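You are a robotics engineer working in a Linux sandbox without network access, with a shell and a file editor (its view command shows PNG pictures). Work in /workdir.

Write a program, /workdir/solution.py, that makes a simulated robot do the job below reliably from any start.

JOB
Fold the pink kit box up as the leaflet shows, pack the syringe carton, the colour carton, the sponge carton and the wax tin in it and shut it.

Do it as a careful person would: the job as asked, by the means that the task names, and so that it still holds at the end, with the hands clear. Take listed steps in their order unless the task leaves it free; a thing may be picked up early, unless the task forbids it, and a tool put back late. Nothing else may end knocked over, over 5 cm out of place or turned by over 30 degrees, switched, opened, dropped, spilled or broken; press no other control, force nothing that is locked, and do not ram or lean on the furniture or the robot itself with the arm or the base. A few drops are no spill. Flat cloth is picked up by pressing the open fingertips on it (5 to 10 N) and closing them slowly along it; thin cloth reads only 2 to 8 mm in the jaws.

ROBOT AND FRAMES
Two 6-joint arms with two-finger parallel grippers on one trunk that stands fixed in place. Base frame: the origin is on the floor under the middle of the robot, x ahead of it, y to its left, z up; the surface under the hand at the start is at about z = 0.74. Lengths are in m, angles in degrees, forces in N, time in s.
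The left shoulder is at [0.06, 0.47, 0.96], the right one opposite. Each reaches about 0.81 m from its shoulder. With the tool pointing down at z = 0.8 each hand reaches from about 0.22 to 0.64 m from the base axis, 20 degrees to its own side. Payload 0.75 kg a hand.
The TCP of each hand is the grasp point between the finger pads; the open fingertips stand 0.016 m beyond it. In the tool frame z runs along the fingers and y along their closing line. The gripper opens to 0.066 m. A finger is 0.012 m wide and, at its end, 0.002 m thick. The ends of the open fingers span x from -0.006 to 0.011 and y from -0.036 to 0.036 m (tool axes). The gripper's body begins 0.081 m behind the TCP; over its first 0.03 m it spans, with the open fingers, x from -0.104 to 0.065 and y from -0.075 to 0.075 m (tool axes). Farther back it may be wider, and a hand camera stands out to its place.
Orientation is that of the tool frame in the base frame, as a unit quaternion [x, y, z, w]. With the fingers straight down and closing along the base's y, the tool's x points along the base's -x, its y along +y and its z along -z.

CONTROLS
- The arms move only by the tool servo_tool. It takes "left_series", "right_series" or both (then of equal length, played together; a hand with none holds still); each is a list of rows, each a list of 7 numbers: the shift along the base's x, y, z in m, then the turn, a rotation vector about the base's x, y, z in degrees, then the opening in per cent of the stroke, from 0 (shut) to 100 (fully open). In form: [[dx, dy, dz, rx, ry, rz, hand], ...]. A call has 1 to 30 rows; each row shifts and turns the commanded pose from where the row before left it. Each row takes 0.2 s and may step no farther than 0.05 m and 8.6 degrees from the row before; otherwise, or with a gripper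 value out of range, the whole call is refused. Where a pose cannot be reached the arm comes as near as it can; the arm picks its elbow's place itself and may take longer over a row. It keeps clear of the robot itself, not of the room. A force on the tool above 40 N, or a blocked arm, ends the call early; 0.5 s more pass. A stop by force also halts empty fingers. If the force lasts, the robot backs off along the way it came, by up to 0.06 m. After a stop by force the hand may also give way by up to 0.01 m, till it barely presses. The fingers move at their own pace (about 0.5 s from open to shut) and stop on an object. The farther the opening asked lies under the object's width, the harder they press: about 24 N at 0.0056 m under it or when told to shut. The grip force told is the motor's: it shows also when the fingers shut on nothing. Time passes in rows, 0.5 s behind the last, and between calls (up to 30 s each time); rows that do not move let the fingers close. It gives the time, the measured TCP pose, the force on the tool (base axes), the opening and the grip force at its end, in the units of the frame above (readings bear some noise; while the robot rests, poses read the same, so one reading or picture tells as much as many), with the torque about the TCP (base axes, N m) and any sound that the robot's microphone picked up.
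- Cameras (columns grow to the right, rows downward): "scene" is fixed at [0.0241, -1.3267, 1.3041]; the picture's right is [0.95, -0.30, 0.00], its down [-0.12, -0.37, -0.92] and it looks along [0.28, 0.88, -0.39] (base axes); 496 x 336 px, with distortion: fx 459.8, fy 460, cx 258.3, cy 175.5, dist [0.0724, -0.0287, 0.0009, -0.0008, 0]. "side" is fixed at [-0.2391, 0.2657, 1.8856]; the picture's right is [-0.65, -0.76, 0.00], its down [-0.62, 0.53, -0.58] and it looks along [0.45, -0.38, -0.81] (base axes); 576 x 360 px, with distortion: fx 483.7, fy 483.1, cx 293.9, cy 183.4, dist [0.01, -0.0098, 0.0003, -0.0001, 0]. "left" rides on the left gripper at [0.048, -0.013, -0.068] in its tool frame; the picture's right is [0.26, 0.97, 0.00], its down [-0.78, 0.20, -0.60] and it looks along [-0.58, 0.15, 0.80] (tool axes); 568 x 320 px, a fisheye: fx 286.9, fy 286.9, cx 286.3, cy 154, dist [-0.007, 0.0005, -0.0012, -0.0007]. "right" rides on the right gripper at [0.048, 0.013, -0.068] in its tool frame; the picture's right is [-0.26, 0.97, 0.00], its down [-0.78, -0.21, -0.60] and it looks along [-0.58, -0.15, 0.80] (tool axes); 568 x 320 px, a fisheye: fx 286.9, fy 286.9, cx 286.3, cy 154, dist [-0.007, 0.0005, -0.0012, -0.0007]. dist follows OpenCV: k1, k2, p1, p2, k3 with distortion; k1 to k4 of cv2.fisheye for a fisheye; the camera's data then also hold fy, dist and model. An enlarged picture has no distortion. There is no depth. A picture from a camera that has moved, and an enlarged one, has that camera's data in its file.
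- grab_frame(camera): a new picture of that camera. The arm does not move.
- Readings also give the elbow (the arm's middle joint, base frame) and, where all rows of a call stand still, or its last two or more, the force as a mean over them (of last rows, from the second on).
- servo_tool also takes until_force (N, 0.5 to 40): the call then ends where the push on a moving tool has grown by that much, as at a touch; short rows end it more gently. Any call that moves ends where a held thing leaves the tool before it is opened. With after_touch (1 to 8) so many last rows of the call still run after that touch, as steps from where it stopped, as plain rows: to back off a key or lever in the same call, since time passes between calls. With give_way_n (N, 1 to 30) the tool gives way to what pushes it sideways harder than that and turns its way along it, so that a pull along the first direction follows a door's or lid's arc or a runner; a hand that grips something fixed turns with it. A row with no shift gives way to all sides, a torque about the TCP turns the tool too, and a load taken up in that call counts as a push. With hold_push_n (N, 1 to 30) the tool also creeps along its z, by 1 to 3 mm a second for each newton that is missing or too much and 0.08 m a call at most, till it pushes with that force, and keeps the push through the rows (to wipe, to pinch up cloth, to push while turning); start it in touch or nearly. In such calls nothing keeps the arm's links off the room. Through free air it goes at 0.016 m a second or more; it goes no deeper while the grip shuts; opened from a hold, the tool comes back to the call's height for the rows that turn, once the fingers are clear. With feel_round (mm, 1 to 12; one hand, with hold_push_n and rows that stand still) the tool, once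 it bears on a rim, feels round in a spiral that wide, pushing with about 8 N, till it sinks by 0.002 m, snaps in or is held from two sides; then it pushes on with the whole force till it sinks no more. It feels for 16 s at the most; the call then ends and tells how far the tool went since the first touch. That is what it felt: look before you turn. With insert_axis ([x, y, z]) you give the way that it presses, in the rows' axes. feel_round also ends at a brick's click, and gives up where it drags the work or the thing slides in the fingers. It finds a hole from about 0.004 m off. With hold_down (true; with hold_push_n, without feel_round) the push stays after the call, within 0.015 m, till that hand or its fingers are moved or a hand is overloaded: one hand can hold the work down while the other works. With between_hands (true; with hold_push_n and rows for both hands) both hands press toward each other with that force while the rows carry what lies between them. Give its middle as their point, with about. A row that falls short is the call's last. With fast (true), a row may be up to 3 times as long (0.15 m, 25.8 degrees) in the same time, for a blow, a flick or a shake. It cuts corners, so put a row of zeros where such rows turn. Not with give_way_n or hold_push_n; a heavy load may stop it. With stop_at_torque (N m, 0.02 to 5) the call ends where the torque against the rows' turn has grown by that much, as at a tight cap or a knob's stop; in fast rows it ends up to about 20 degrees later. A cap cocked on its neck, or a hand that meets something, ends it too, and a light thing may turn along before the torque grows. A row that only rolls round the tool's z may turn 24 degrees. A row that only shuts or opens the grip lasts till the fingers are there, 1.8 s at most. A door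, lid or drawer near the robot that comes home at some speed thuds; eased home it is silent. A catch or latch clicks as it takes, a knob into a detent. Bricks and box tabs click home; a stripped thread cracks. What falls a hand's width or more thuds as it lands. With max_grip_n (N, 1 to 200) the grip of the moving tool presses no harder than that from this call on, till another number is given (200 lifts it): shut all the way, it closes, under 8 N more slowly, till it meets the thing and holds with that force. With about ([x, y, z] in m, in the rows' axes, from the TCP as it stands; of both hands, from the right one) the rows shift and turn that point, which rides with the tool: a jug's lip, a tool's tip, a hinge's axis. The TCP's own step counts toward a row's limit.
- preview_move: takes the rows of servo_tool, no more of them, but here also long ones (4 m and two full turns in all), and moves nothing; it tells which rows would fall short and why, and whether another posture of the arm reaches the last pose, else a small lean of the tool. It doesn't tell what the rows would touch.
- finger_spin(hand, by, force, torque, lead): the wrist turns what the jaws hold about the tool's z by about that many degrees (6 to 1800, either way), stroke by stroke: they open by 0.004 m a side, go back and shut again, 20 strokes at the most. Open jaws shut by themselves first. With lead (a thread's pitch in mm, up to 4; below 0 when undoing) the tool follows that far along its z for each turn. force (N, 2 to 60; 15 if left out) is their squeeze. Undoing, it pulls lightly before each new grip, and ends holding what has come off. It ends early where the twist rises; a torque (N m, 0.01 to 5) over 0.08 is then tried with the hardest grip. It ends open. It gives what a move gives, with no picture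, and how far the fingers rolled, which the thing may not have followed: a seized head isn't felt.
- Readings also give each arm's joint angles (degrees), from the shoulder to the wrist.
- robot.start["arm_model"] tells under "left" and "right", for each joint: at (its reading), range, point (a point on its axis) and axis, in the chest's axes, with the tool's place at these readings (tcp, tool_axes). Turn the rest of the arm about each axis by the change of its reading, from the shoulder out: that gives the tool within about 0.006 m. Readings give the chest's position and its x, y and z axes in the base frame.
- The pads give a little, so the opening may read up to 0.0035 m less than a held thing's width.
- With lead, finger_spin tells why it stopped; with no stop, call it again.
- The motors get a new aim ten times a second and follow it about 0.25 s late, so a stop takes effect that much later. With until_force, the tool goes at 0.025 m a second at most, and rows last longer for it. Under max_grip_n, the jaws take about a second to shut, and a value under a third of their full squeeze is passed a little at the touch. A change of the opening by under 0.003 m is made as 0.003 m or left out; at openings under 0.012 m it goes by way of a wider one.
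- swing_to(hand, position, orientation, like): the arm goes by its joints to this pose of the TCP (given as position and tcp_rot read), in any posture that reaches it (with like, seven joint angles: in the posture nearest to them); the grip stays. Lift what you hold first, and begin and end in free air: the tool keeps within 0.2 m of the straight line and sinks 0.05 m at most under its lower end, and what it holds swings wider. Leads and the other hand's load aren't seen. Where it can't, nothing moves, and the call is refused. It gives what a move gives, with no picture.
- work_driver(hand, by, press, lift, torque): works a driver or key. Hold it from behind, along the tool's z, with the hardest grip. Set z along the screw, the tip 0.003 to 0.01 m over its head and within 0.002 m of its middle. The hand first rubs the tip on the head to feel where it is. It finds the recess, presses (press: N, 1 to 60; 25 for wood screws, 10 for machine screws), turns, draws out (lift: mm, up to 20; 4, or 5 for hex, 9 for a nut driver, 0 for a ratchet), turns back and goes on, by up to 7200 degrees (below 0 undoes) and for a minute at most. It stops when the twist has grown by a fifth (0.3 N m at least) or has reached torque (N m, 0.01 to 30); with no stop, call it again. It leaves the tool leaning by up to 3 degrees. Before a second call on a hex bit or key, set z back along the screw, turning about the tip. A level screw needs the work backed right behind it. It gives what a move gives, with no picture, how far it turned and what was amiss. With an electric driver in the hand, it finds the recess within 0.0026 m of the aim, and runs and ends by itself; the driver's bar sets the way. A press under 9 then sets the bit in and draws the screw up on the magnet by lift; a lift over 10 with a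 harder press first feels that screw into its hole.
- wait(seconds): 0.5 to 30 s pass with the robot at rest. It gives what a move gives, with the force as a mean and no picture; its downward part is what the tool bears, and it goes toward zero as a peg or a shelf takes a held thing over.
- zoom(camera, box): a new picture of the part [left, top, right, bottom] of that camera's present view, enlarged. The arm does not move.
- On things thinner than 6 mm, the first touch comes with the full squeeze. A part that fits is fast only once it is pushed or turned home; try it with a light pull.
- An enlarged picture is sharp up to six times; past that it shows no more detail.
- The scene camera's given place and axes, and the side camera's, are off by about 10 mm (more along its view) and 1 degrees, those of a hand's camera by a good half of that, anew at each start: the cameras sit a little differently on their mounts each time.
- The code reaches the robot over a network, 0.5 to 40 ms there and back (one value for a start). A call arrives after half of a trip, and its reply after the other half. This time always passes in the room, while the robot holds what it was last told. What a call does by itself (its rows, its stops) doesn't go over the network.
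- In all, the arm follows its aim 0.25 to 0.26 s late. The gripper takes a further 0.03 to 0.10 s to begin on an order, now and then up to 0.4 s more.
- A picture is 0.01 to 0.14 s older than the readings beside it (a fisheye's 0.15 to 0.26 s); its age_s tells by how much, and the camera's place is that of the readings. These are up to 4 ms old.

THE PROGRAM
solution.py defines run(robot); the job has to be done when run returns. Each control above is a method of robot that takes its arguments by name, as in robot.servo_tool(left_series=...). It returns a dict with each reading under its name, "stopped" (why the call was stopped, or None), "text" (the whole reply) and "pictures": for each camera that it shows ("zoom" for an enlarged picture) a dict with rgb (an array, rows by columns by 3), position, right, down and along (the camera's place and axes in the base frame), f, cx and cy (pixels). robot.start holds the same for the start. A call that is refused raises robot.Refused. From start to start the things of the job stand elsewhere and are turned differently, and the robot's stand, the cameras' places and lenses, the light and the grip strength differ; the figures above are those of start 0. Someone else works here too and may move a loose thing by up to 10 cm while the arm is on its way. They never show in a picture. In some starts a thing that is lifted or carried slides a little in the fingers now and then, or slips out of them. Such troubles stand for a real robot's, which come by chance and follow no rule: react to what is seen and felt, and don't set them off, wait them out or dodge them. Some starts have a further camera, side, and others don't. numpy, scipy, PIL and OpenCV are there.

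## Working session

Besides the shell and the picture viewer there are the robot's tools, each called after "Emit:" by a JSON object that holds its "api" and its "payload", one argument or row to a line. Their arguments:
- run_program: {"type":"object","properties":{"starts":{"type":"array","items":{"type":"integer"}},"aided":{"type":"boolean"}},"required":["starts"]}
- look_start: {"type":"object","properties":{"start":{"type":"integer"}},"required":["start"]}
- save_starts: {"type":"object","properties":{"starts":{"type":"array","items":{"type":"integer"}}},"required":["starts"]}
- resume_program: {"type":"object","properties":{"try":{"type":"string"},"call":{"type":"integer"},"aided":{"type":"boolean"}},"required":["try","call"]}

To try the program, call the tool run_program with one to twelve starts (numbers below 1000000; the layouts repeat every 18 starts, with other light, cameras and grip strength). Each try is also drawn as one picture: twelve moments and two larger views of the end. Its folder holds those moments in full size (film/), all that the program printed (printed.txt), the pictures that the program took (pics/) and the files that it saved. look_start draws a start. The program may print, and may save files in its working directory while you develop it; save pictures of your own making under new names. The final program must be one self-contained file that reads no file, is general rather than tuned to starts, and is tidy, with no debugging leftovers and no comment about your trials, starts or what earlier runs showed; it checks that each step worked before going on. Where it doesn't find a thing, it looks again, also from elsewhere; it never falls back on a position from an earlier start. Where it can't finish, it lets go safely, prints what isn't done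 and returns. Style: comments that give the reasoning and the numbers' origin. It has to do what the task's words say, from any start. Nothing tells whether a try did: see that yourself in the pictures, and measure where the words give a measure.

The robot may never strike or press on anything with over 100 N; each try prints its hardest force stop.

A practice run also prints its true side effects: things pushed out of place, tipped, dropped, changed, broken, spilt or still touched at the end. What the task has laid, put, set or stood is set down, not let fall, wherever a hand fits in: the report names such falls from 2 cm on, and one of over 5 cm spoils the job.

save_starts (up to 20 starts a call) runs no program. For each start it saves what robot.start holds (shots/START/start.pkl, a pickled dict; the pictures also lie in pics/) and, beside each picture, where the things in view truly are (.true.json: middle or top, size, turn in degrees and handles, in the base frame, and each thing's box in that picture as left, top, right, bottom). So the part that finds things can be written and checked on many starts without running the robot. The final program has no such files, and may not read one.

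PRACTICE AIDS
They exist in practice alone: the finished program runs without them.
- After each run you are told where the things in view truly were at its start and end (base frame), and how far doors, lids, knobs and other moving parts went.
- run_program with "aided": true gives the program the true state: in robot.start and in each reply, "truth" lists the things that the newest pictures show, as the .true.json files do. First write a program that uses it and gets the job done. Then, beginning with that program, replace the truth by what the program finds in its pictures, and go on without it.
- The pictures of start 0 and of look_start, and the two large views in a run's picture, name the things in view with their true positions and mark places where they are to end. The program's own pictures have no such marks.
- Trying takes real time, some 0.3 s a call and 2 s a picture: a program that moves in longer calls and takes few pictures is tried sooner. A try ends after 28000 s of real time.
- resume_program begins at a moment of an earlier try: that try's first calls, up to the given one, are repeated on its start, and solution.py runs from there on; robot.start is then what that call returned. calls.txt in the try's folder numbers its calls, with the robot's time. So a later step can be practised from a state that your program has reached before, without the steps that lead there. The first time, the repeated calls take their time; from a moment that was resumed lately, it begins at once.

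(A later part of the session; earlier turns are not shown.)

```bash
        # Things go as far out of the way as they can without taking the room of those to follow.
        score = (np.minimum(spare, 8) + np.minimum(handy, 8) + np.minimum(away, 15) + 100 * (away > 0) * (handy > 0)
                 - 0.01 * norm(B[:, :2, 3] - item.pose[:2, 3], axis=1) - 1000 * (spare < 0))
        if len(B) == 0 or score.max() < -500:
            return None
        return B[score.argmax()]

    def pick(self, arm, item, grasp, width, floor=0.0):
        """Takes the item, unless a last look shows that it has been moved. Tells if it is held."""
        opening = min(width + 16, OPEN)
        self.park(self.other(arm))
        self.fly(arm, shift(0, 0, 50) @ item.pose @ grasp, OPEN)
        before = item.pose
        if not self.sight(item, [arm.look()], 6.5) or norm(item.pose[:2, 3] - before[:2, 3]) > 12:
            return False
        # The outline does not tell a thing's ends apart, nor the tin's turn.
        turned = 0 if item.round else wrap(heading(item.pose[:, 0]) - heading(before[:, 0]), 180)
        item.pose = planar(*item.pose[:2, 3], heading(before[:, 0]) + turned)
        M = shift(0, 0, floor) @ item.pose @ grasp
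        if abs(turned) > 15 or arm.room(M) < -4:
            return False
        arm.reach(shift(0, 0, 22) @ M, opening, within=1.5)
        arm.reach(M, step=8)
        arm.grip(0, ITEM_GRIP, rows=9)
        if abs(arm.width - width + 1) < 6:
            return True
        self.let_go(arm, opening)
        return False

    def let_go(self, arm, opening):
        arm.grip(opening, rows=3)
        arm.reach(shift(0, 0, 60) @ arm.pose, step=12)

    def bring(self, arm, item, grasp, width, target, height):
        """Carries the held item with its underside at a height, and sets it down at the target."""
        M = target @ grasp
        over = [shift(0, 0, height + apply(grasp, TIP)[2] - apply(P, TIP)[2]) @ P for P in (arm.goal, M)]
        for poses, step in ((over[:1], 10), (over[1:], 15), ([shift(0, 0, 9) @ M], 8)):
            arm.reach(poses, within=1.5, step=step, turn=5)
            if abs(arm.width - width + 1) > 7:
                item.pose = planar(*apply(arm.pose, TIP)[:2], 0)
                self.let_go(arm, OPEN)
                return False
        arm.move([M] * 3, step=3)
        item.pose = planar(*target[:2, 3], heading(target[:, 0]))
        self.let_go(arm, min(width + 10, OPEN))
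        return True

    def stow(self, item, keep_free):
        """Gets an item out of the areas given, to where the left hand can take it for packing."""
        def done():
            rim = apply(item.pose, item.rim)
            return (min(beyond_area(area, M, rim) for area, M in keep_free) > -4
                    and self.best_grasp(self.left, item, True))

        for _ in range(7):
            if done():
                return
            self.find(item)
            for arm in self.rig.arms if not done() else ():
                grasp = self.best_grasp(arm, item)
                spot = grasp and self.free_spot(arm, item, *grasp, keep_free)
                if spot is not None and norm(untwist(inv(spot) @ item.pose)) > 15:
                    height = 32 + (self.box.top if self.box.top > 10 else 0)
                    if self.pick(arm, item, *grasp):
                        self.bring(arm, item, *grasp, spot, height)
                    self.find(item)
                    break
            else:
                break
        if not done():
            raise Trouble('the %s could not be put out of the way' % item.name)

    def make_way(self, area, poses):
        """Stows every loose thing that lies in the area round any of these poses of the box."""
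        keep_free = [(area, M) for M in poses] + [(WORK_AREA if self.box['wall top'] < 70 else BOX_AREA, self.site)]
        for item in sorted(self.items, key=lambda item: norm(item.pose[:3, 3] - SHOULDER['left'])):
            if not item.packed:
                self.stow(item, keep_free)

    # ---- the box

    def work(self, arm, poses, opening=None, push=None, **options):
        """Arm.move with poses and force in the box frame."""
        B = self.box.pose
        return arm.move(B @ np.asarray(poses), opening, None if push is None else B[:3, :3] @ push, **options)

    def hover(self, arm, M, opening):
        """Goes to a pose of the box frame and looks; if the box has been moved, goes after it."""
        for _ in range(3):
            before = self.box.pose
            self.fly(arm, before @ M, opening)
            if not self.box.update(arm.look()):
                self.observe(arm)
                if norm(untwist(inv(before) @ self.box.pose)) < 4:
                    return self.fly(arm, self.box.pose @ M, opening)
            elif norm(untwist(inv(before) @ self.box.pose)) < 8:
                return None
            if arm.room(self.box.pose @ M) < 0:
                break
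        raise Trouble('the box is not where it was')

    def press(self, arm, pose_at, force, lean=0):
        """Sets the fingertips down on flat card, pose_at(height of the tips), and keeps them pressed.

        The aim first goes as far under the card as the soft arm needs for that force; the robot's
        own control, which pushes along the fingers, then only has to trim it.
        """
        arm.reach(self.box.pose @ pose_at(8), within=1.5)
        self.work(arm, [pose_at(z) for z in (5.5, CARD, CARD, CARD, CARD)], push=force)
        self.work(arm, [pose_at(CARD)] * 3, **holding(-force[2] - 2, lean))

    def lift_off(self, arm, height=70):
        """Takes the force off before moving away: a pressed tip would drag the card along."""
        M = arm.goal
        arm.move([M, shift(0, 0, 2) @ M, shift(0, 0, 5) @ M], push=NO_PUSH)
        arm.trust = arm.finger = 0
        arm.reach(shift(0, 0, height) @ arm.pose)

    def room_at(self, B, needs):
        """The least room, with the box at pose(s) B, for it and for (arm, pose, force) in its frame."""
        corners = apply(B[..., None, :, :], self.box.corners)
        spare = [self.rig.leaflet.distance(corners).min(-1) - 10, corners[..., 0].min(-1) - 110,
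                 self.table.room(apply(B[..., None, :, :], grid([-75, 75], [-200, 70], [0]).reshape(-1, 3))).min(-1) - 5]
        return np.min(spare + [arm.room(B @ M, B[..., :3, :3] @ push) for arm, M, push in needs], 0)

    def best_place(self, needs, near, yaws=tuple(range(-20, 21, 4))):
        """The box's pose with the most room, up to 18 mm, and of those the nearest to a given one."""
        places = grid(np.arange(280, 480, 10), np.arange(-300, 100, 10), yaws).reshape(-1, 3)
        B = planar(*places.T)
        room = self.room_at(B, needs)
        way = norm((places - (*near[:2, 3], heading(near[:, 0]))) * (1, 1, 4), axis=1)
        k = np.argmax(np.minimum(room, 18) - 0.08 * way - 100 * (room < 0))
        if room[k] < -3:
            raise Trouble('there is no place for the box at which the arms can do the next step')
        return B[k]

    def ensure(self, needs):
        """Moves the box, and things in its way, until it lies where these poses can be taken."""
        area = WORK_AREA if self.box['wall top'] < 70 else BOX_AREA
        for attempt in range(6):
            box = self.box
            if self.room_at(box.pose, needs) > (0 if attempt < 3 else -5):
                return self.make_way(area, [box.pose])
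            if max(box['near side'], box['far side']) > 65:
                target = self.best_place(needs, between(box.pose, self.site, 4)[2])
                move = self.carry
            else:
                target = self.best_place(needs, box.pose, [heading(box.pose[:, 0])])
                move = self.drag
            self.make_way(area, between(box.pose, target, 5))
            move(target)
        raise Trouble('the box could not be moved to where the arms can work on it')

    def _best_hold(self, holds, target):
        """Of (cost, arm, pose, force), the one with room for the longest part of the way."""
        way = between(self.box.pose, target, 7)
        rooms = np.array([np.minimum.accumulate(arm.room(way @ M, push)) for _, arm, M, push in holds])
        k = np.argmax(100 * (rooms > 0).sum(1) + np.clip(rooms[:, -1], 0, 15) - [hold[0] for hold in holds])
        if rooms[k, 1] <= 0:
            raise Trouble('neither arm can move the box')
        return holds[k][1], holds[k][2], way[(rooms[k] > 0).sum() - 1]

    def drag(self, target):
        """Slides the flat blank under two pressed fingertips: card grips them better than the table."""
        down = -14 * Z
        arm, M, target = self._best_hold(
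            [(abs(v + 60) / 10 + lean / 5, arm, hand((0, v, 0), 0, lean, 180), down)
             for arm in self.rig.arms for v in (-60, 0, -150, 60) for lean in (0, 25)], target)
        self.park(self.other(arm))
        self.hover(arm, shift(0, 0, 60) @ M, OPEN)
        self.press(arm, lambda z: shift(0, 0, z) @ M, down)
        way = (target @ M - self.box.pose @ M)[:3, 3]
        arm.move([arm.goal] * 2, push=down + 6 * way / (norm(way) + 1e-9))
        arm.move(target @ shift(0, 0, CARD) @ M, step=5, **holding(12))
        self.lift_off(arm)
        self.box.pose = target
        self.observe(arm)

    def carry(self, target):
        """Slides and turns the box by a raised side, held by its faces 20 mm below its top."""
        holds = []
        for name, s in (('near side', -1), ('far side', 1)):
            if self.box[name] > 65:
                for arm, v, yaw in itertools.product(self.rig.arms, (0, -40, 40), (90, -90)):
                    tip = self.box.points(name, (s * 118, v, CARD / 2))
                    holds.append((abs(v) / 8, arm, hand(tip, yaw, s * (90 - self.box[name])), NO_PUSH))
        arm, M, target = self._best_hold(holds, target)
        self.park(self.other(arm))
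        self.hover(arm, M @ shift(0, 0, -70), OPEN)
        arm.reach(self.box.pose @ M @ shift(0, 0, -30), 36)
        arm.reach(self.box.pose @ M, within=2, step=12)
        arm.grip(0, 16, rows=7)
        arm.reach(between(self.box.pose, target, 3)[1:] @ shift(0, 0, 2) @ M, step=10, turn=3)
        arm.reach(target @ M, within=2)
        self.box.pose = target
        arm.grip(30, rows=3)
        arm.reach(target @ M @ shift(0, 0, -50), step=15)
        self.observe(arm)


def holding(force, lean=0):
    """Options under which the robot keeps a downward force, also after the call."""
    return {'hold_push_n': float(force * np.cos(np.radians(lean))), 'hold_down': True}


E
python3 - <<'E'
s=open('d_things.py').read()
s=s.replace("""        self.pose = None  # of the middle of its underside, x along its length
""","""        self.pose = None  # of the middle of its underside, x along its length
        self.packed = False
        corners = self.outline()
        self.rim = corners if self.round else np.concatenate(np.linspace(corners, np.roll(corners, 1, 0), 5)[1:])
""")
open('d_things.py','w').write(s)
E
cat > h_fold.py <<'E'
# ----------------------------------------------------------------------------------------- folding

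def set_left_by(angle):
    """The angle that a crease keeps after 30 s at a larger one; the law was measured on this card."""
    return 0.632 * (angle - 10) + 1


def overfold_for(kept):
    return (kept - 1) / 0.632 + 10


class Compass:
    """One hand raising a panel the way a pair of compasses draws an arc.

    One fingertip, the needle, holds the parent panel down at some distance from the crease. The
    other takes the panel by its free edge, and follows that edge's arc as the hand leans about the
    needle and the jaws close. Points here are (distance beyond the crease, height).
    """

    def __init__(self, name, length, along, yaw, crease=None):
        i = INDEX[name]
        self.name, self.length, self.yaw = name, length, yaw
        self.away, self.tangent = AWAY[i], -AXIS[i]
        self.origin = self.away * (crease or self.away @ PIVOT[i]) + abs(self.tangent) * along
        self.needle = 1 if (rot(Z, yaw) @ Y) @ self.away < 0 else -1

    def pose(self, distance, lean, width, z=CARD):
        return hand(self.origin - self.away * distance + z * Z, self.yaw, lean, heading(-self.away), self.needle, width)

    def edge(self, distance, angle):
        """From the needle to the lower corner of the panel's free edge."""
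        return self.length * unit(angle) + CARD / 2 * unit(angle - 90) + (distance, -CARD / 2)

    def width(self, distance, lean, angle):
        """The opening at which the other finger touches the panel: its edge, or its face."""
        if angle < lean + 84:
            edge = self.edge(distance, angle)
            return edge @ unit(lean) - 0.1 * max(0, edge @ unit(lean + 90))  # the pad is 6 degrees askew
        normal = unit(angle - 90)
        return (CARD / 2 + normal @ (distance, -CARD / 2)) / max(unit(lean) @ normal, 0.05)

    def plan(self, start, end):
        """The needle's distance, and rows of (lean, opening, angle) as far as one go can take it."""
        flat = start < 4
        # On a flat panel the other tip stands on the table, one thickness of card below the needle.
        lean = -2.6 if flat else float(np.clip(start - 52, -1, 20))
        # The open jaws leave 5 mm of play beside the edge.
        distance = max(d for d in np.arange(5, 42, 0.5) if self.width(d, lean, start) < OPEN - 4.8)
        held_at = self.edge(distance, start) @ unit(lean + 90)
        # Beyond these leans the needle slips: under a flat panel's grip, and under any.
        steepest = 27 if flat else 45
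        rows = [(lean, self.width(distance, lean, start), start)]
        for angle in np.arange(start + 1, end + 0.1):
            edge = self.edge(distance, angle)
            sticking = heading(edge) - np.degrees(np.arcsin(min(1, held_at / norm(edge))))
            # The edge only slides along the pad, and not jams, once the panel is steep enough.
            if sticking > steepest and angle - steepest < 48:
                break
            lean = min(steepest, max(lean, sticking, angle - 65), lean + 1)
            if edge @ unit(lean) + 0.1 * edge @ unit(lean + 90) < 4:
                break
            rows.append((lean, self.width(distance, lean, angle), angle))
        return distance, np.array(rows)

    def needs(self, arm):
        flat, steep = self.plan(0, 1)[0], self.plan(60, 61)[0]
        return [(arm, self.pose(flat, -3, OPEN), -21 * Z), (arm, self.pose(flat, 27, 50), -21 * Z),
                (arm, self.pose(flat, -3, OPEN, 75), NO_PUSH), (arm, self.pose(steep, 45, 10), -14 * Z)]


def spaced(rows, count):
    return rows[np.round(np.linspace(0, len(rows) - 1, count)).astype(int)]


def ear_pose(box, name, angle, gap=0.0):
    """Tool pose and opening with the outer fingertip behind an ear that stands at an angle.

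    The tip pushes 15 mm from the ear's end and low down: pushed at its top, the ear would bend the
    side instead. The hand leans away from the box, and the jaws close across it.
    """
    i = INDEX[name]
    su, sv = np.sign(PIVOT[i, :2])
    angles = box.angles.copy()
    angles[PARENT[i]], angles[i] = min(90, angles[PARENT[i]] + 3), angle
    F = panel_frames(angles)[i]
    point = apply(F, (su * 102, sv * (abs(CORNERS[i][:, 1]).max() - 15), 0))
    point[2] = np.clip(point[2], 11, 14)
    opening = float(np.clip(40 - 0.3 * angle, 26, 50))
    R = rot(Y, -su * np.clip((angle - 70) / 4, 0, 15)) @ hand((0, 0, 0), -90, 28, 90 * sv)[:3, :3]
    end = grid([-1.35, 8.5], np.sign(R[0, 1] * su) * (opening / 2 + np.array([0, 2.1])), [16]).reshape(-1, 3)
    ahead = ((end - end.mean(0)) @ R.T @ F[:3, 2]).max() + gap
    return frame(R, point - R @ end.mean(0) - ahead * F[:3, 2] * (1, 1, 0) / norm(F[:2, 2])), opening


def on_inner_wall(wall, rolled, along):
    """(v, z) of a point on the inner wall's outer face; `rolled` is the sum of its two creases."""
    return ((76.6, CARD / 2) + 47.1 * unit(wall) + 6.7 * unit(wall + rolled / 2)
            + along * unit(wall + rolled) + CARD / 2 * unit(wall + rolled - 90))


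def two_tips(u, upper, lower):
    """The left hand's pose and opening with its two fingertips at these (v, z)."""
    span = np.subtract(lower, upper)
    return hand((u, *upper), 0, -heading(span), 90, -1, norm(span)), norm(span)


def front_scoop(v, z, lean):
    """The left hand, open, with its lower fingertip at (v, z)."""
    return hand((0, v, z), 0, lean, 90, 1, OPEN)


ROLL_AT, PRESS_AT = 54, -57  # u of the two hands on the front wall: over its tabs, clear of each other
EAR_PIN = {'back': hand((0, 55, 0), 0, 30, 90), 'front': hand((0, -45, 0), 0, 30, -90)}
FRONT_PIN = hand((20, -30, 0), 0, 40, -90)
WALL_PRESS = hand((PRESS_AT, 70, 0), 90, 20, 180)


class Folder(Mover):
    """The leaflet's steps up to the wings and the flap."""

    def needle_share(self, arm, compass):
        """What part of the downward force the needle bears, by the moment about the TCP."""
        R = self.box.pose[:3, :3]
        moment, force = 1000 * arm.reading('moment') @ R, arm.reading('wrist_force') @ R
        return 0.5 + (moment @ compass.tangent + 16 * force @ compass.away) / max(force[2], 8) / max(arm.width, 20)

    def draw_arc(self, arm, compass, end, seconds):
        """One go of the compass from the panel's present angle. Returns the angle aimed at."""
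        box, name = self.box, compass.name
        start = max(box[name], 0)
        distance, rows = compass.plan(start, end)
        flat = start < 4
        # A tip pierces the card from about 25 N when it leans, so the later goes press less.
        lean, force = (-3.0, 19) if flat else (rows[0, 0], 12)
        self.hover(arm, compass.pose(distance, lean, OPEN, 28 + compass.length * unit(min(start, 90))[1]), OPEN)
        if abs(box[name] - start) > 4:
            return None
        if not flat:
            self.work(arm, compass.pose(distance - 4, lean, OPEN, 11))
        arm.finger = compass.needle
        self.press(arm, lambda z: compass.pose(distance, lean, OPEN, z), -(force + 2) * Z - 2 * compass.away)
        if flat:
            # Both tips have to be down, the needle bearing the most; half a degree shifts a tenth.
            for way, tries in ((-1, 5), (1, 6)):
                for _ in range(tries):
                    if (self.needle_share(arm, compass) - 0.7) * way > 0:
                        break
                    lean += 0.5 * way
                    self.work(arm, [compass.pose(distance, lean, OPEN)] * 2, **holding(force))
            # 12 N on the cut edge lift it by friction without buckling the panel.
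            self.work(arm, [compass.pose(distance, lean, OPEN - k) for k in (1, 2, 3, 4, 5, 5, 5)], 30,
                      max_grip_n=12, **holding(force))
            self.work(arm, [compass.pose(distance, tilt + lean + 2.6, width) for tilt, width, _ in spaced(rows, 18)],
                      **holding(force, 15))
        else:
            path = np.r_[np.linspace((lean, OPEN, start), rows[0], 4)[1:3], spaced(rows, min(36, len(rows) // 3 + 2))]
            steep = path[:, 0] >= 30
            for part, tilt in ((path[~steep], 10), (path[steep], 42)):
                # The pads give by about 1.5 mm.
                if len(part) and self.work(arm, [compass.pose(distance, a, w) for a, w, _ in part],
                                           np.maximum(part[:, 1] - 1.5, 0), step=50, turn=8, max_grip_n=20,
                                           **holding(force, tilt)):
                    break
        self.rig.wait(seconds)
        # The jaws open about the needle before it lifts; half shut, they would hook the box.
        M, was = arm.goal, arm.width
        widths = np.linspace(was, OPEN, int((OPEN - was) / 8) + 3)[1:]
        arm.opening = was
        opened = [M @ shift(0, -compass.needle * (w - was) / 2, 0) for w in widths]
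        arm.move(opened, widths, 0.4 * arm.load, max_grip_n=200)
        arm.move([opened[-1] @ shift(0, 0, -k) for k in (2, 5)], OPEN, NO_PUSH)
        arm.trust = arm.finger = 0
        arm.reach(opened[-1] @ shift(0, 0, -55))
        return rows[-1, 2]

    def raise_panel(self, compass, least, aim, most):
        """Overfolds a panel until it stays at `least` or more, aiming at `aim`, never past `most`."""
        box, name, arm = self.box, compass.name, self.right
        end = overfold_for(aim) - 4
        for _ in range(9):
            if box[name] >= least:
                return
            self.ensure(compass.needs(arm))
            self.park(self.left)
            start = box[name]
            reached = self.draw_arc(arm, compass, min(end, most), 5 if start < 27 else 30)
            if reached is None:
                continue
            box.expect(name, max(start, set_left_by(reached) - 4), 12)
            self.observe(arm, name)
            if reached > min(end, most) - 2:
                end += np.clip((aim - box[name]) / 0.632, 0, 14)
        if box[name] < least - 4:
            raise Trouble('the %s stays at %.0f degrees' % (name, box[name]))

    def fold_sides(self):
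        """Leaflet, step 2. The window is narrow: the inner wall must pass between the sides, and
        a side that leans outward lifts its ears into the front wall's fold.
        """
        # Each go shifts the blank toward the needle, so the far side first takes it off the leaflet.
        for name in ('far side', 'near side'):
            self.raise_panel(Compass(name, 46.7, 0, 90), 88, 91.5, 160)

    def ear_needs(self):
        needs = [(self.left, EAR_PIN['back'], -20 * Z), (self.right, EAR_PIN['front'], -20 * Z)]
        for end, part, angle in itertools.product(('near', 'far'), ('back', 'front'), (0, 80, 160)):
            M, _ = ear_pose(STANDING, '%s %s ear' % (end, part), angle, 9 * (angle == 0))
            needs.append((self.right if part == 'back' else self.left, M, NO_PUSH))
        return needs

    def pin(self, arm, M, force, lean):
        """Holds the base down with shut fingers, so that the other hand can push the box."""
        self.hover(arm, shift(0, 0, 75) @ M, OPEN)
        arm.reach(self.box.pose @ shift(0, 0, 60) @ M, 0)
        self.press(arm, lambda z: shift(0, 0, z + 1) @ M, -(force + 2) * Z, lean)

    def sweep_ear(self, arm, name, end):
        box = self.box
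        start = box[name]
        M, opening = ear_pose(box, name, start, 9)
        self.hover(arm, shift(0, 0, 60) @ M, opening)
        arm.reach(box.pose @ ear_pose(box, name, start, 9)[0], step=15, within=2.5)
        poses, openings = zip(*(ear_pose(box, name, a) for a in np.linspace(start, end, int((end - start) / 8) + 2)))
        stopped = self.work(arm, poses, openings)
        for _ in range(0 if stopped else 3):
            arm.make_up()
        self.rig.wait(30)
        back = [ear_pose(box, name, a)[0] for a in np.linspace(end, set_left_by(end) - 22, 8)]
        arm.trim = np.zeros(3)
        self.work(arm, back)
        arm.reach(box.pose @ shift(0, 0, 60) @ back[-1])

    def fold_ears(self):
        """Leaflet, step 3. The front ears must not stand in the way of the inner wall, and the back
        ears not in the way of the back wall.
        """
        box = self.box
        for part, arm, least, aim in (('back', self.right, 88, 94), ('front', self.left, 84, 88)):
            names = [name for name in ('near %s ear' % part, 'far %s ear' % part) if box[name] < least]
            if not names:
                continue
            self.ensure(self.ear_needs() + self.front_needs())
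            self.park(arm)
            self.pin(self.other(arm), EAR_PIN[part], 18, 30)
            for name in names:
                end = overfold_for(aim) - 3
                for _ in range(4):
                    self.sweep_ear(arm, name, end)
                    box.expect(name, set_left_by(end) - 3, 12)
                    self.observe(arm, name)
                    if box[name] >= least:
                        break
                    end = min(end + np.clip((aim - box[name]) / 0.632, 0, 12), 172)
                if box[name] < least - 5:
                    raise Trouble('the %s stays at %.0f degrees' % (name, box[name]))
            self.lift_off(self.other(arm))

    def front_needs(self):
        left, right = self.left, self.right
        return Compass('inner wall', 47.9, 0, 0, 126.5).needs(left)[:3] + [
            (left, front_scoop(183, 4, 45), NO_PUSH), (left, front_scoop(77, 42, 58), -8 * Y),
            (left, two_tips(ROLL_AT, on_inner_wall(86, 125, 33), (80, 27))[0], -9 * Z),
            (left, two_tips(ROLL_AT, on_inner_wall(90, 180, 33), (78, 15.5))[0], NO_PUSH),
            (right, FRONT_PIN, -19 * Z), (right, shift(0, 0, 50) @ WALL_PRESS, -30 * Z),
            (right, shift(0, 0, 90) @ WALL_PRESS, NO_PUSH)]

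    def front_locked(self):
        box = self.box
        return box['front wall'] > 83 and box['wall top'] > 70 and box['wall top'] + box['inner wall'] > 168

    def observe_front(self, wall, top, inner, doubt):
        for name, angle in (('front wall', wall), ('wall top', top), ('inner wall', inner)):
            self.box.expect(name, angle, doubt)
        self.observe(self.left, 'front wall')

    def raise_front(self):
        """Leaflet, step 4: lifts the wall's free edge, gets a finger under it and stands it up."""
        box, left = self.box, self.left
        for _ in range(5):
            if box['front wall'] > 25:
                return
            self.ensure(self.front_needs())
            self.park(self.right)
            edge = box.points('inner wall', (0, 174.4, 0))
            if edge[2] < 6.5:
                # Both creases of the wall's top give; the compass takes them for one in their middle.
                box.expect('inner wall', 0, 1)
                self.draw_arc(left, Compass('inner wall', 47.9, 0, 0, 126.5), 90, 15)
                box.expect('wall top', 3, 2)
                box.expect('inner wall', 8, 6)
                self.observe(left, 'inner wall')
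                continue
            self.pin(self.right, FRONT_PIN, 17, 40)
            self.hover(left, front_scoop(185, 55, 45), OPEN)
            left.finger = 1
            left.reach(box.pose @ front_scoop(184, 3.5, 45), within=1)
            # In under the edge, then along the wall's outer face 41 mm from its crease.
            way = [(170, 3.5, 45), (160, 7, 45), (140, 22, 45), (112, 28, 48)]
            way += [(*((76.6, CARD / 2) + 41 * unit(a) + CARD / 2 * unit(a - 90)), lean)
                    for a, lean in ((50, 52), (65, 56), (80, 58), (92, 58))]
            if not self.work(left, [front_scoop(*point) for point in way], step=6):
                left.make_up()
                self.rig.wait(20)
            left.trim = np.zeros(3)
            self.work(left, [front_scoop(100, 36, 55), front_scoop(125, 30, 50), front_scoop(170, 70, 45)], step=10)
            left.finger = 0
            self.observe_front(45, box['wall top'], box['inner wall'], 12)
            self.lift_off(self.right)
        raise Trouble('the front wall stays at %.0f degrees' % box['front wall'])

    def roll_front(self):
        """Leaflet, step 5: the left hand rolls the inner wall over the ears and pinches it to the
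        front wall; the right hand presses on their top until the tabs click into their slots.
        """
        box, left, right = self.box, self.left, self.right
        if self.front_locked():
            return
        self.ensure(self.front_needs())
        self.park(left)
        self.pin(right, FRONT_PIN, 17, 40)
        wall, rolled = box['front wall'], box['wall top'] + box['inner wall']
        # The upper fingertip stands the wall up and starts the roll. Rows: the two angles, where it
        # touches, the hand's lean and opening, and the force that the creases ask for.
        way = []
        for a, r, along, lean, opening, force in (
                (wall - 14, rolled, 38, 50, 15, 0), (60, 15, 38, 50, 15, 2), (80, 18, 38, 50, 25, 3),
                (89, 28, 38, 52, 38, 4), (89, 45, 38, 54, 48, 5), (86, 60, 37, 50, 52, 6)):
            if not way or a + max(r, rolled) > wall + rolled:
                upper = on_inner_wall(a, max(r, rolled), along)
                way.append((*two_tips(ROLL_AT, upper, upper + opening * unit(-lean)), force * unit(a + r + 90)))
        # The lower one then backs the wall, some degrees short of upright while the inner wall
        # passes over the ears: pushed in by the wall, they would jam it.
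        for a, r, along, lower, force in (
                (83, 78, 35, (83, 35), 6), (83, 95, 34, (82, 33), 7), (84, 110, 33, (81, 30), 8),
                (86, 125, 33, (80, 27), 9), (88, 140, 33, (79, 23), 8), (90, 153, 33, (78, 20), 6),
                (90, 167, 33, (78, 17), 4), (90, 180, 33, (78, 15.5), 2)):
            if r > rolled:
                way.append((*two_tips(ROLL_AT, on_inner_wall(a, r, along), lower), (0, -force)))
        self.hover(left, shift(0, 0, 50) @ way[0][0], OPEN)
        left.finger = -1
        left.reach(box.pose @ way[0][0], way[0][1], within=2)
        for M, opening, force in way[1:]:
            if self.work(left, M, [opening - 1.5], (0, *force), step=6, turn=4):
                raise Trouble('the inner wall jammed')
            left.make_up(0)
        left.grip(0, 24)
        left.grip(0, 12)  # eased, so that the inner wall can slide down
        for name, angle in (('front wall', 90), ('wall top', 60), ('inner wall', 120)):
            box.expect(name, angle, 3)
        self.lift_off(right, 40)
        right.reach(box.pose @ np.array([hand((-60, -50, 100), 0, 25, -110), shift(0, -90, 100) @ WALL_PRESS,
                                         shift(0, 0, 75) @ WALL_PRESS]))
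        right.reach(box.pose @ shift(0, 0, 59) @ WALL_PRESS, within=1.5)
        clicks = self.rig.clicks
        for z, force in ((54, 6), (52, 12), (51, 18), (50, 24), (50, 28), (49, 31)):
            if self.work(right, [shift(0, 0, z) @ WALL_PRESS] * 3, push=-force * Z) or self.rig.clicks > clicks + 1:
                break
        self.lift_off(right, 15)
        right.reach(box.pose @ shift(-25, -120, 110) @ WALL_PRESS)
        self.park(right)
        left.trim = np.zeros(3)
        left.move([left.goal] * 4, 30, NO_PUSH, max_grip_n=200)
        self.lift_off(left)
        if self.rig.clicks > clicks:
            self.observe_front(90, 88, 92, 3)
        else:
            self.observe_front(65, 45, 65, 20)
        if not self.front_locked():
            raise Trouble('the tabs of the inner wall did not catch')

    def fold_wings(self):
        """Leaflet, step 6. The wings must pass inside the sides. The flap is left springy: it is
        its pressure on the front wall that keeps the lid shut.
        """
        for name in ('far wing', 'near wing'):
            self.raise_panel(Compass(name, 39, -205, 90), 91, 97, 170)
        self.raise_panel(Compass('flap', 37.5, 0, 0), 52, 61, 115)


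STANDING = Box()
STANDING.angles[[INDEX['near side'], INDEX['far side']]] = 90


E
python3 - <<'E'
s=open('e_arm.py').read()
s=s.replace('''    def travel(self''','''    def make_up(self, rows=2):
        """Under load: aims farther by most of what the tips still miss, by 12 mm in all at most."""
        self.trim = self.trim + 0.7 * self.miss
        self.trim *= min(1, 12 / (norm(self.trim) + 1e-9))
        if rows:
            self.move([self.goal] * rows)

    def travel(self''')
open('e_arm.py','w').write(s)
E
cat > j_job.py <<'E'
# ----------------------------------------------------------------------------------------- the job

class Job(Folder):
    def clear_the_table(self):
        """Chooses where the box is to be folded, and takes the things out of its way."""
        self.site = self.best_place(self.ear_needs() + self.front_needs(), planar(375, -50, 0))
        self.make_way(WORK_AREA, between(self.box.pose, self.site, 5))

    def steps(self):
        return [self.survey, self.clear_the_table, self.fold_sides, self.fold_ears, self.raise_front,
                self.roll_front, self.fold_wings]


E
cd ../dev; python3 - <<'E'
s=open('wrap.py').read()
s=s.replace("VERBOSE = False; RESUME",'''def logged(cls, name, fmt):
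    old = getattr(cls, name)
    def f(s, *a, **k):
        r = old(s, *a, **k)
        try: t = fmt(s, r, *a, **k)
        except Exception as e: t = 'logerr %r' % e
        if t: P(name, t)
        return r
    f.__name__ = name; setattr(cls, name, f)
def ri(x): return np.round(x).astype(int)
def _item_err(it):
    t = SPY.fresh.get(it.name)
    return '?' if t is None else r1([it.pose[0, 3] - t['centre'][0] * 1000, it.pose[1, 3] - t['centre'][1] * 1000, 0 if it.round else wrap(heading(it.pose[:, 0]) - t['yaw'], 180)])
logged(Mover, 'pick', lambda s, r, arm, it, g, w, *a: '%s %s %s at %s err %s lean %.0f w %.1f G %.1f' % (it.name[:3], arm.side[0], r, ri(xyy(it.pose)), _item_err(it), np.degrees(np.arccos(-g[2, 2])), arm.width, arm.reading('grip_force')))
logged(Mover, 'bring', lambda s, r, arm, it, *a: '%s %s' % (r, ri(xyy(it.pose))))
logged(Mover, 'best_place', lambda s, r, needs, *a: '%s room %.0f' % (ri(xyy(r)), s.room_at(r, needs)))
logged(Mover, 'carry', lambda s, r, t: ri(xyy(s.box.pose)).tolist())
logged(Mover, 'drag', lambda s, r, t: ri(xyy(s.box.pose)).tolist())
logged(Folder, 'draw_arc', lambda s, r, arm, c, end, *a: '%s %.0f to %s' % (short(c.name), s.box[c.name], r and round(r)))
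logged(Folder, 'sweep_ear', lambda s, r, arm, n, end: '%s to %.0f' % (short(n), end))
logged(Bench, 'survey', lambda s, r: 'box %s err %s leaflet %s n=%d' % (ri(xyy(s.box.pose)), xyy(inv(true_pose(SPY.truth)) @ s.box.pose) if SPY.truth else '', ri(xyy(s.rig.leaflet.pose)), len(s.calibration.sightings)))
_sight = Bench.sight
def sight(s, item, views, worst):
    if len(views) == 1: record('sight', views[0], item.name, s.box.pose, s.box.angles.copy(), SPY.fresh)
    return _sight(s, item, views, worst)
Bench.sight = sight
_work = Mover.work
def work(s, arm, *a, **k):
    r = _work(s, arm, *a, **k); R = s.box.pose[:3, :3]
    line = '  w %s tip %s miss %s F %s w %.1f G %.0f' % (arm.side[0], ri(apply(inv(s.box.pose) @ arm.pose, TIP + Y * arm.finger * arm.width / 2)), ri(arm.miss @ R), ri(arm.reading('wrist_force') @ R), arm.width, arm.reading('grip_force'))
    P(line, sys._getframe(1).f_code.co_name)
    return r
Mover.work = work
VERBOSE = False; RESUME''')
open('wrap.py','w').write(s)
E
sed -i 's/grep -E "${1:-.}"/grep -E -v "${V:-^[0-9]+ w }" | grep -E "${1:-.}"/' o.sh; ./b.sh; cat > t_f.py <<'E'
from tl import *
import lib
lib.SPY=type('S',(),{'p':lambda s,*a:print(*a),'fresh':{},'truth':{}})()
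for p in sys.argv[1:]:
    job,n,truth,_=load(p);job.items=kit_items();print(p);t=time.time()
    for a in job.rig.arms:a.balance=white_balance([v for v in job.views if v.arm is a],job.box)
    job.rig.leaflet=Leaflet(job.views)
    for it in job.items:job.sight(it,job.views,5)
    job.table=TableMap(job.views,job.box,job.items)
    needs=job.ear_needs()+job.front_needs();job.site=job.best_place(needs,planar(375,-50,0));print(ri([a.room(job.site@M,p) for a,M,p in needs]),time.time()-t)
    kf=[(WORK_AREA,M) for M in between(job.box.pose,job.site,5)]
    for it in sorted(job.items,key=lambda item: norm(item.pose[:3, 3] - SHOULDER['left'])):
      for k in range(3):
        away=min(beyond_area(a,M,apply(it.pose,it.rim)) for a,M in kf)
        if away>-4 and job.best_grasp(job.left,it,True):break
        for arm in job.rig.arms:
            t=time.time();g=job.best_grasp(arm,it);s=g and job.free_spot(arm,it,*g,kf)
            if s is not None:print(it.name[:3],ri(xyy(it.pose)),arm.side,'lean',ri(np.degrees(np.arccos(-g[0][2,2]))),'->',ri(xyy(s)),r1(time.time()-t));it.pose=s;break
        else:print(it.name,'STUCK');break
    for n in('far side','near side'):
        nd=Compass(n,46.7,0,90).needs(job.right);print(n,r1(job.room_at(job.box.pose,nd)))
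        try:job.best_place(nd,job.box.pose,[heading(job.box.pose[:,0])])
        except Trouble as e:print(e)
E
python3 t_f.py 054_start12/sx.pkl 054_start11/s1.pkl 054_start16/s1.pkl 054_start7/s1.pkl
```

```text
054_start12/sx.pkl
best_place [350 -50   0] room -1
[ 51  37  15  37  60  20  49  70  24  44   2  79  55  28 106  28 122  72
  86  61  29  42  -1  49] 5.678543567657471
wax [235 138 136] left lean 15 -> [236 192 150] 6.7
syr [362  59   7] left lean 0 -> [488 168 -30] 1.0
spo [498  54 153] left lean 15 -> [560 216  60] 0.6
far side -13.3
best_place [ 300 -180   10] room 21
near side -53.8
there is no place for the box at which the arms can do the next step
054_start11/s1.pkl
best_place [390 -30   0] room 18
[ 58  52  28  48  87  28  55  97  83  58  18  88  62  32 109  23 110  76
  90  48  18  58  30  37] 5.842199087142944
col [299   5  42] left lean 0 -> [284 204   0] 1.7
spo [457 104 127] left lean 0 -> [488 204   0] 0.9
wax [414 -94   5] left lean 30 -> [584 156   0] 6.6
syringe carton STUCK
far side 1.0
best_place [ 450 -290   10] room 20
near side 26.2
best_place [ 420 -300   10] room 32
054_start16/s1.pkl
best_place [390 -30   0] room 18
[ 59  53  29  49  88  29  56  98  84  58  19  89  63  33 110  23 110  78
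  91  48  18  59  29  37] 5.846449851989746
wax [244  58  -2] left lean 15 -> [248 192   0] 9.6
syr [357  29  95] left lean 0 -> [368 252   0] 2.1
spo [ 267 -155  131] left lean 32 -> [536 180  90] 0.9
col [583  64  23] left lean 32 -> [608 240 -60] 1.6
far side -35.0
best_place [ 460 -260    7] room 20
near side -12.5
best_place [ 470 -240    7] room 26
054_start7/s1.pkl
best_place [380 -40   0] room 17
[ 61  53  32  51  89  31  58  99  84  59  19  91  65  37 114  20 110  79
  92  48  17  61  23  50] 5.662396430969238
spo [392 207  63] left lean 0 -> [392 252   0] 0.6
syr [671 165 142] left lean 30 -> [ 572  348 -150] 0.5
far side -87.0
best_place [ 380 -120    0] room 18
near side -64.0
best_place [ 400 -100    0] room 19
```

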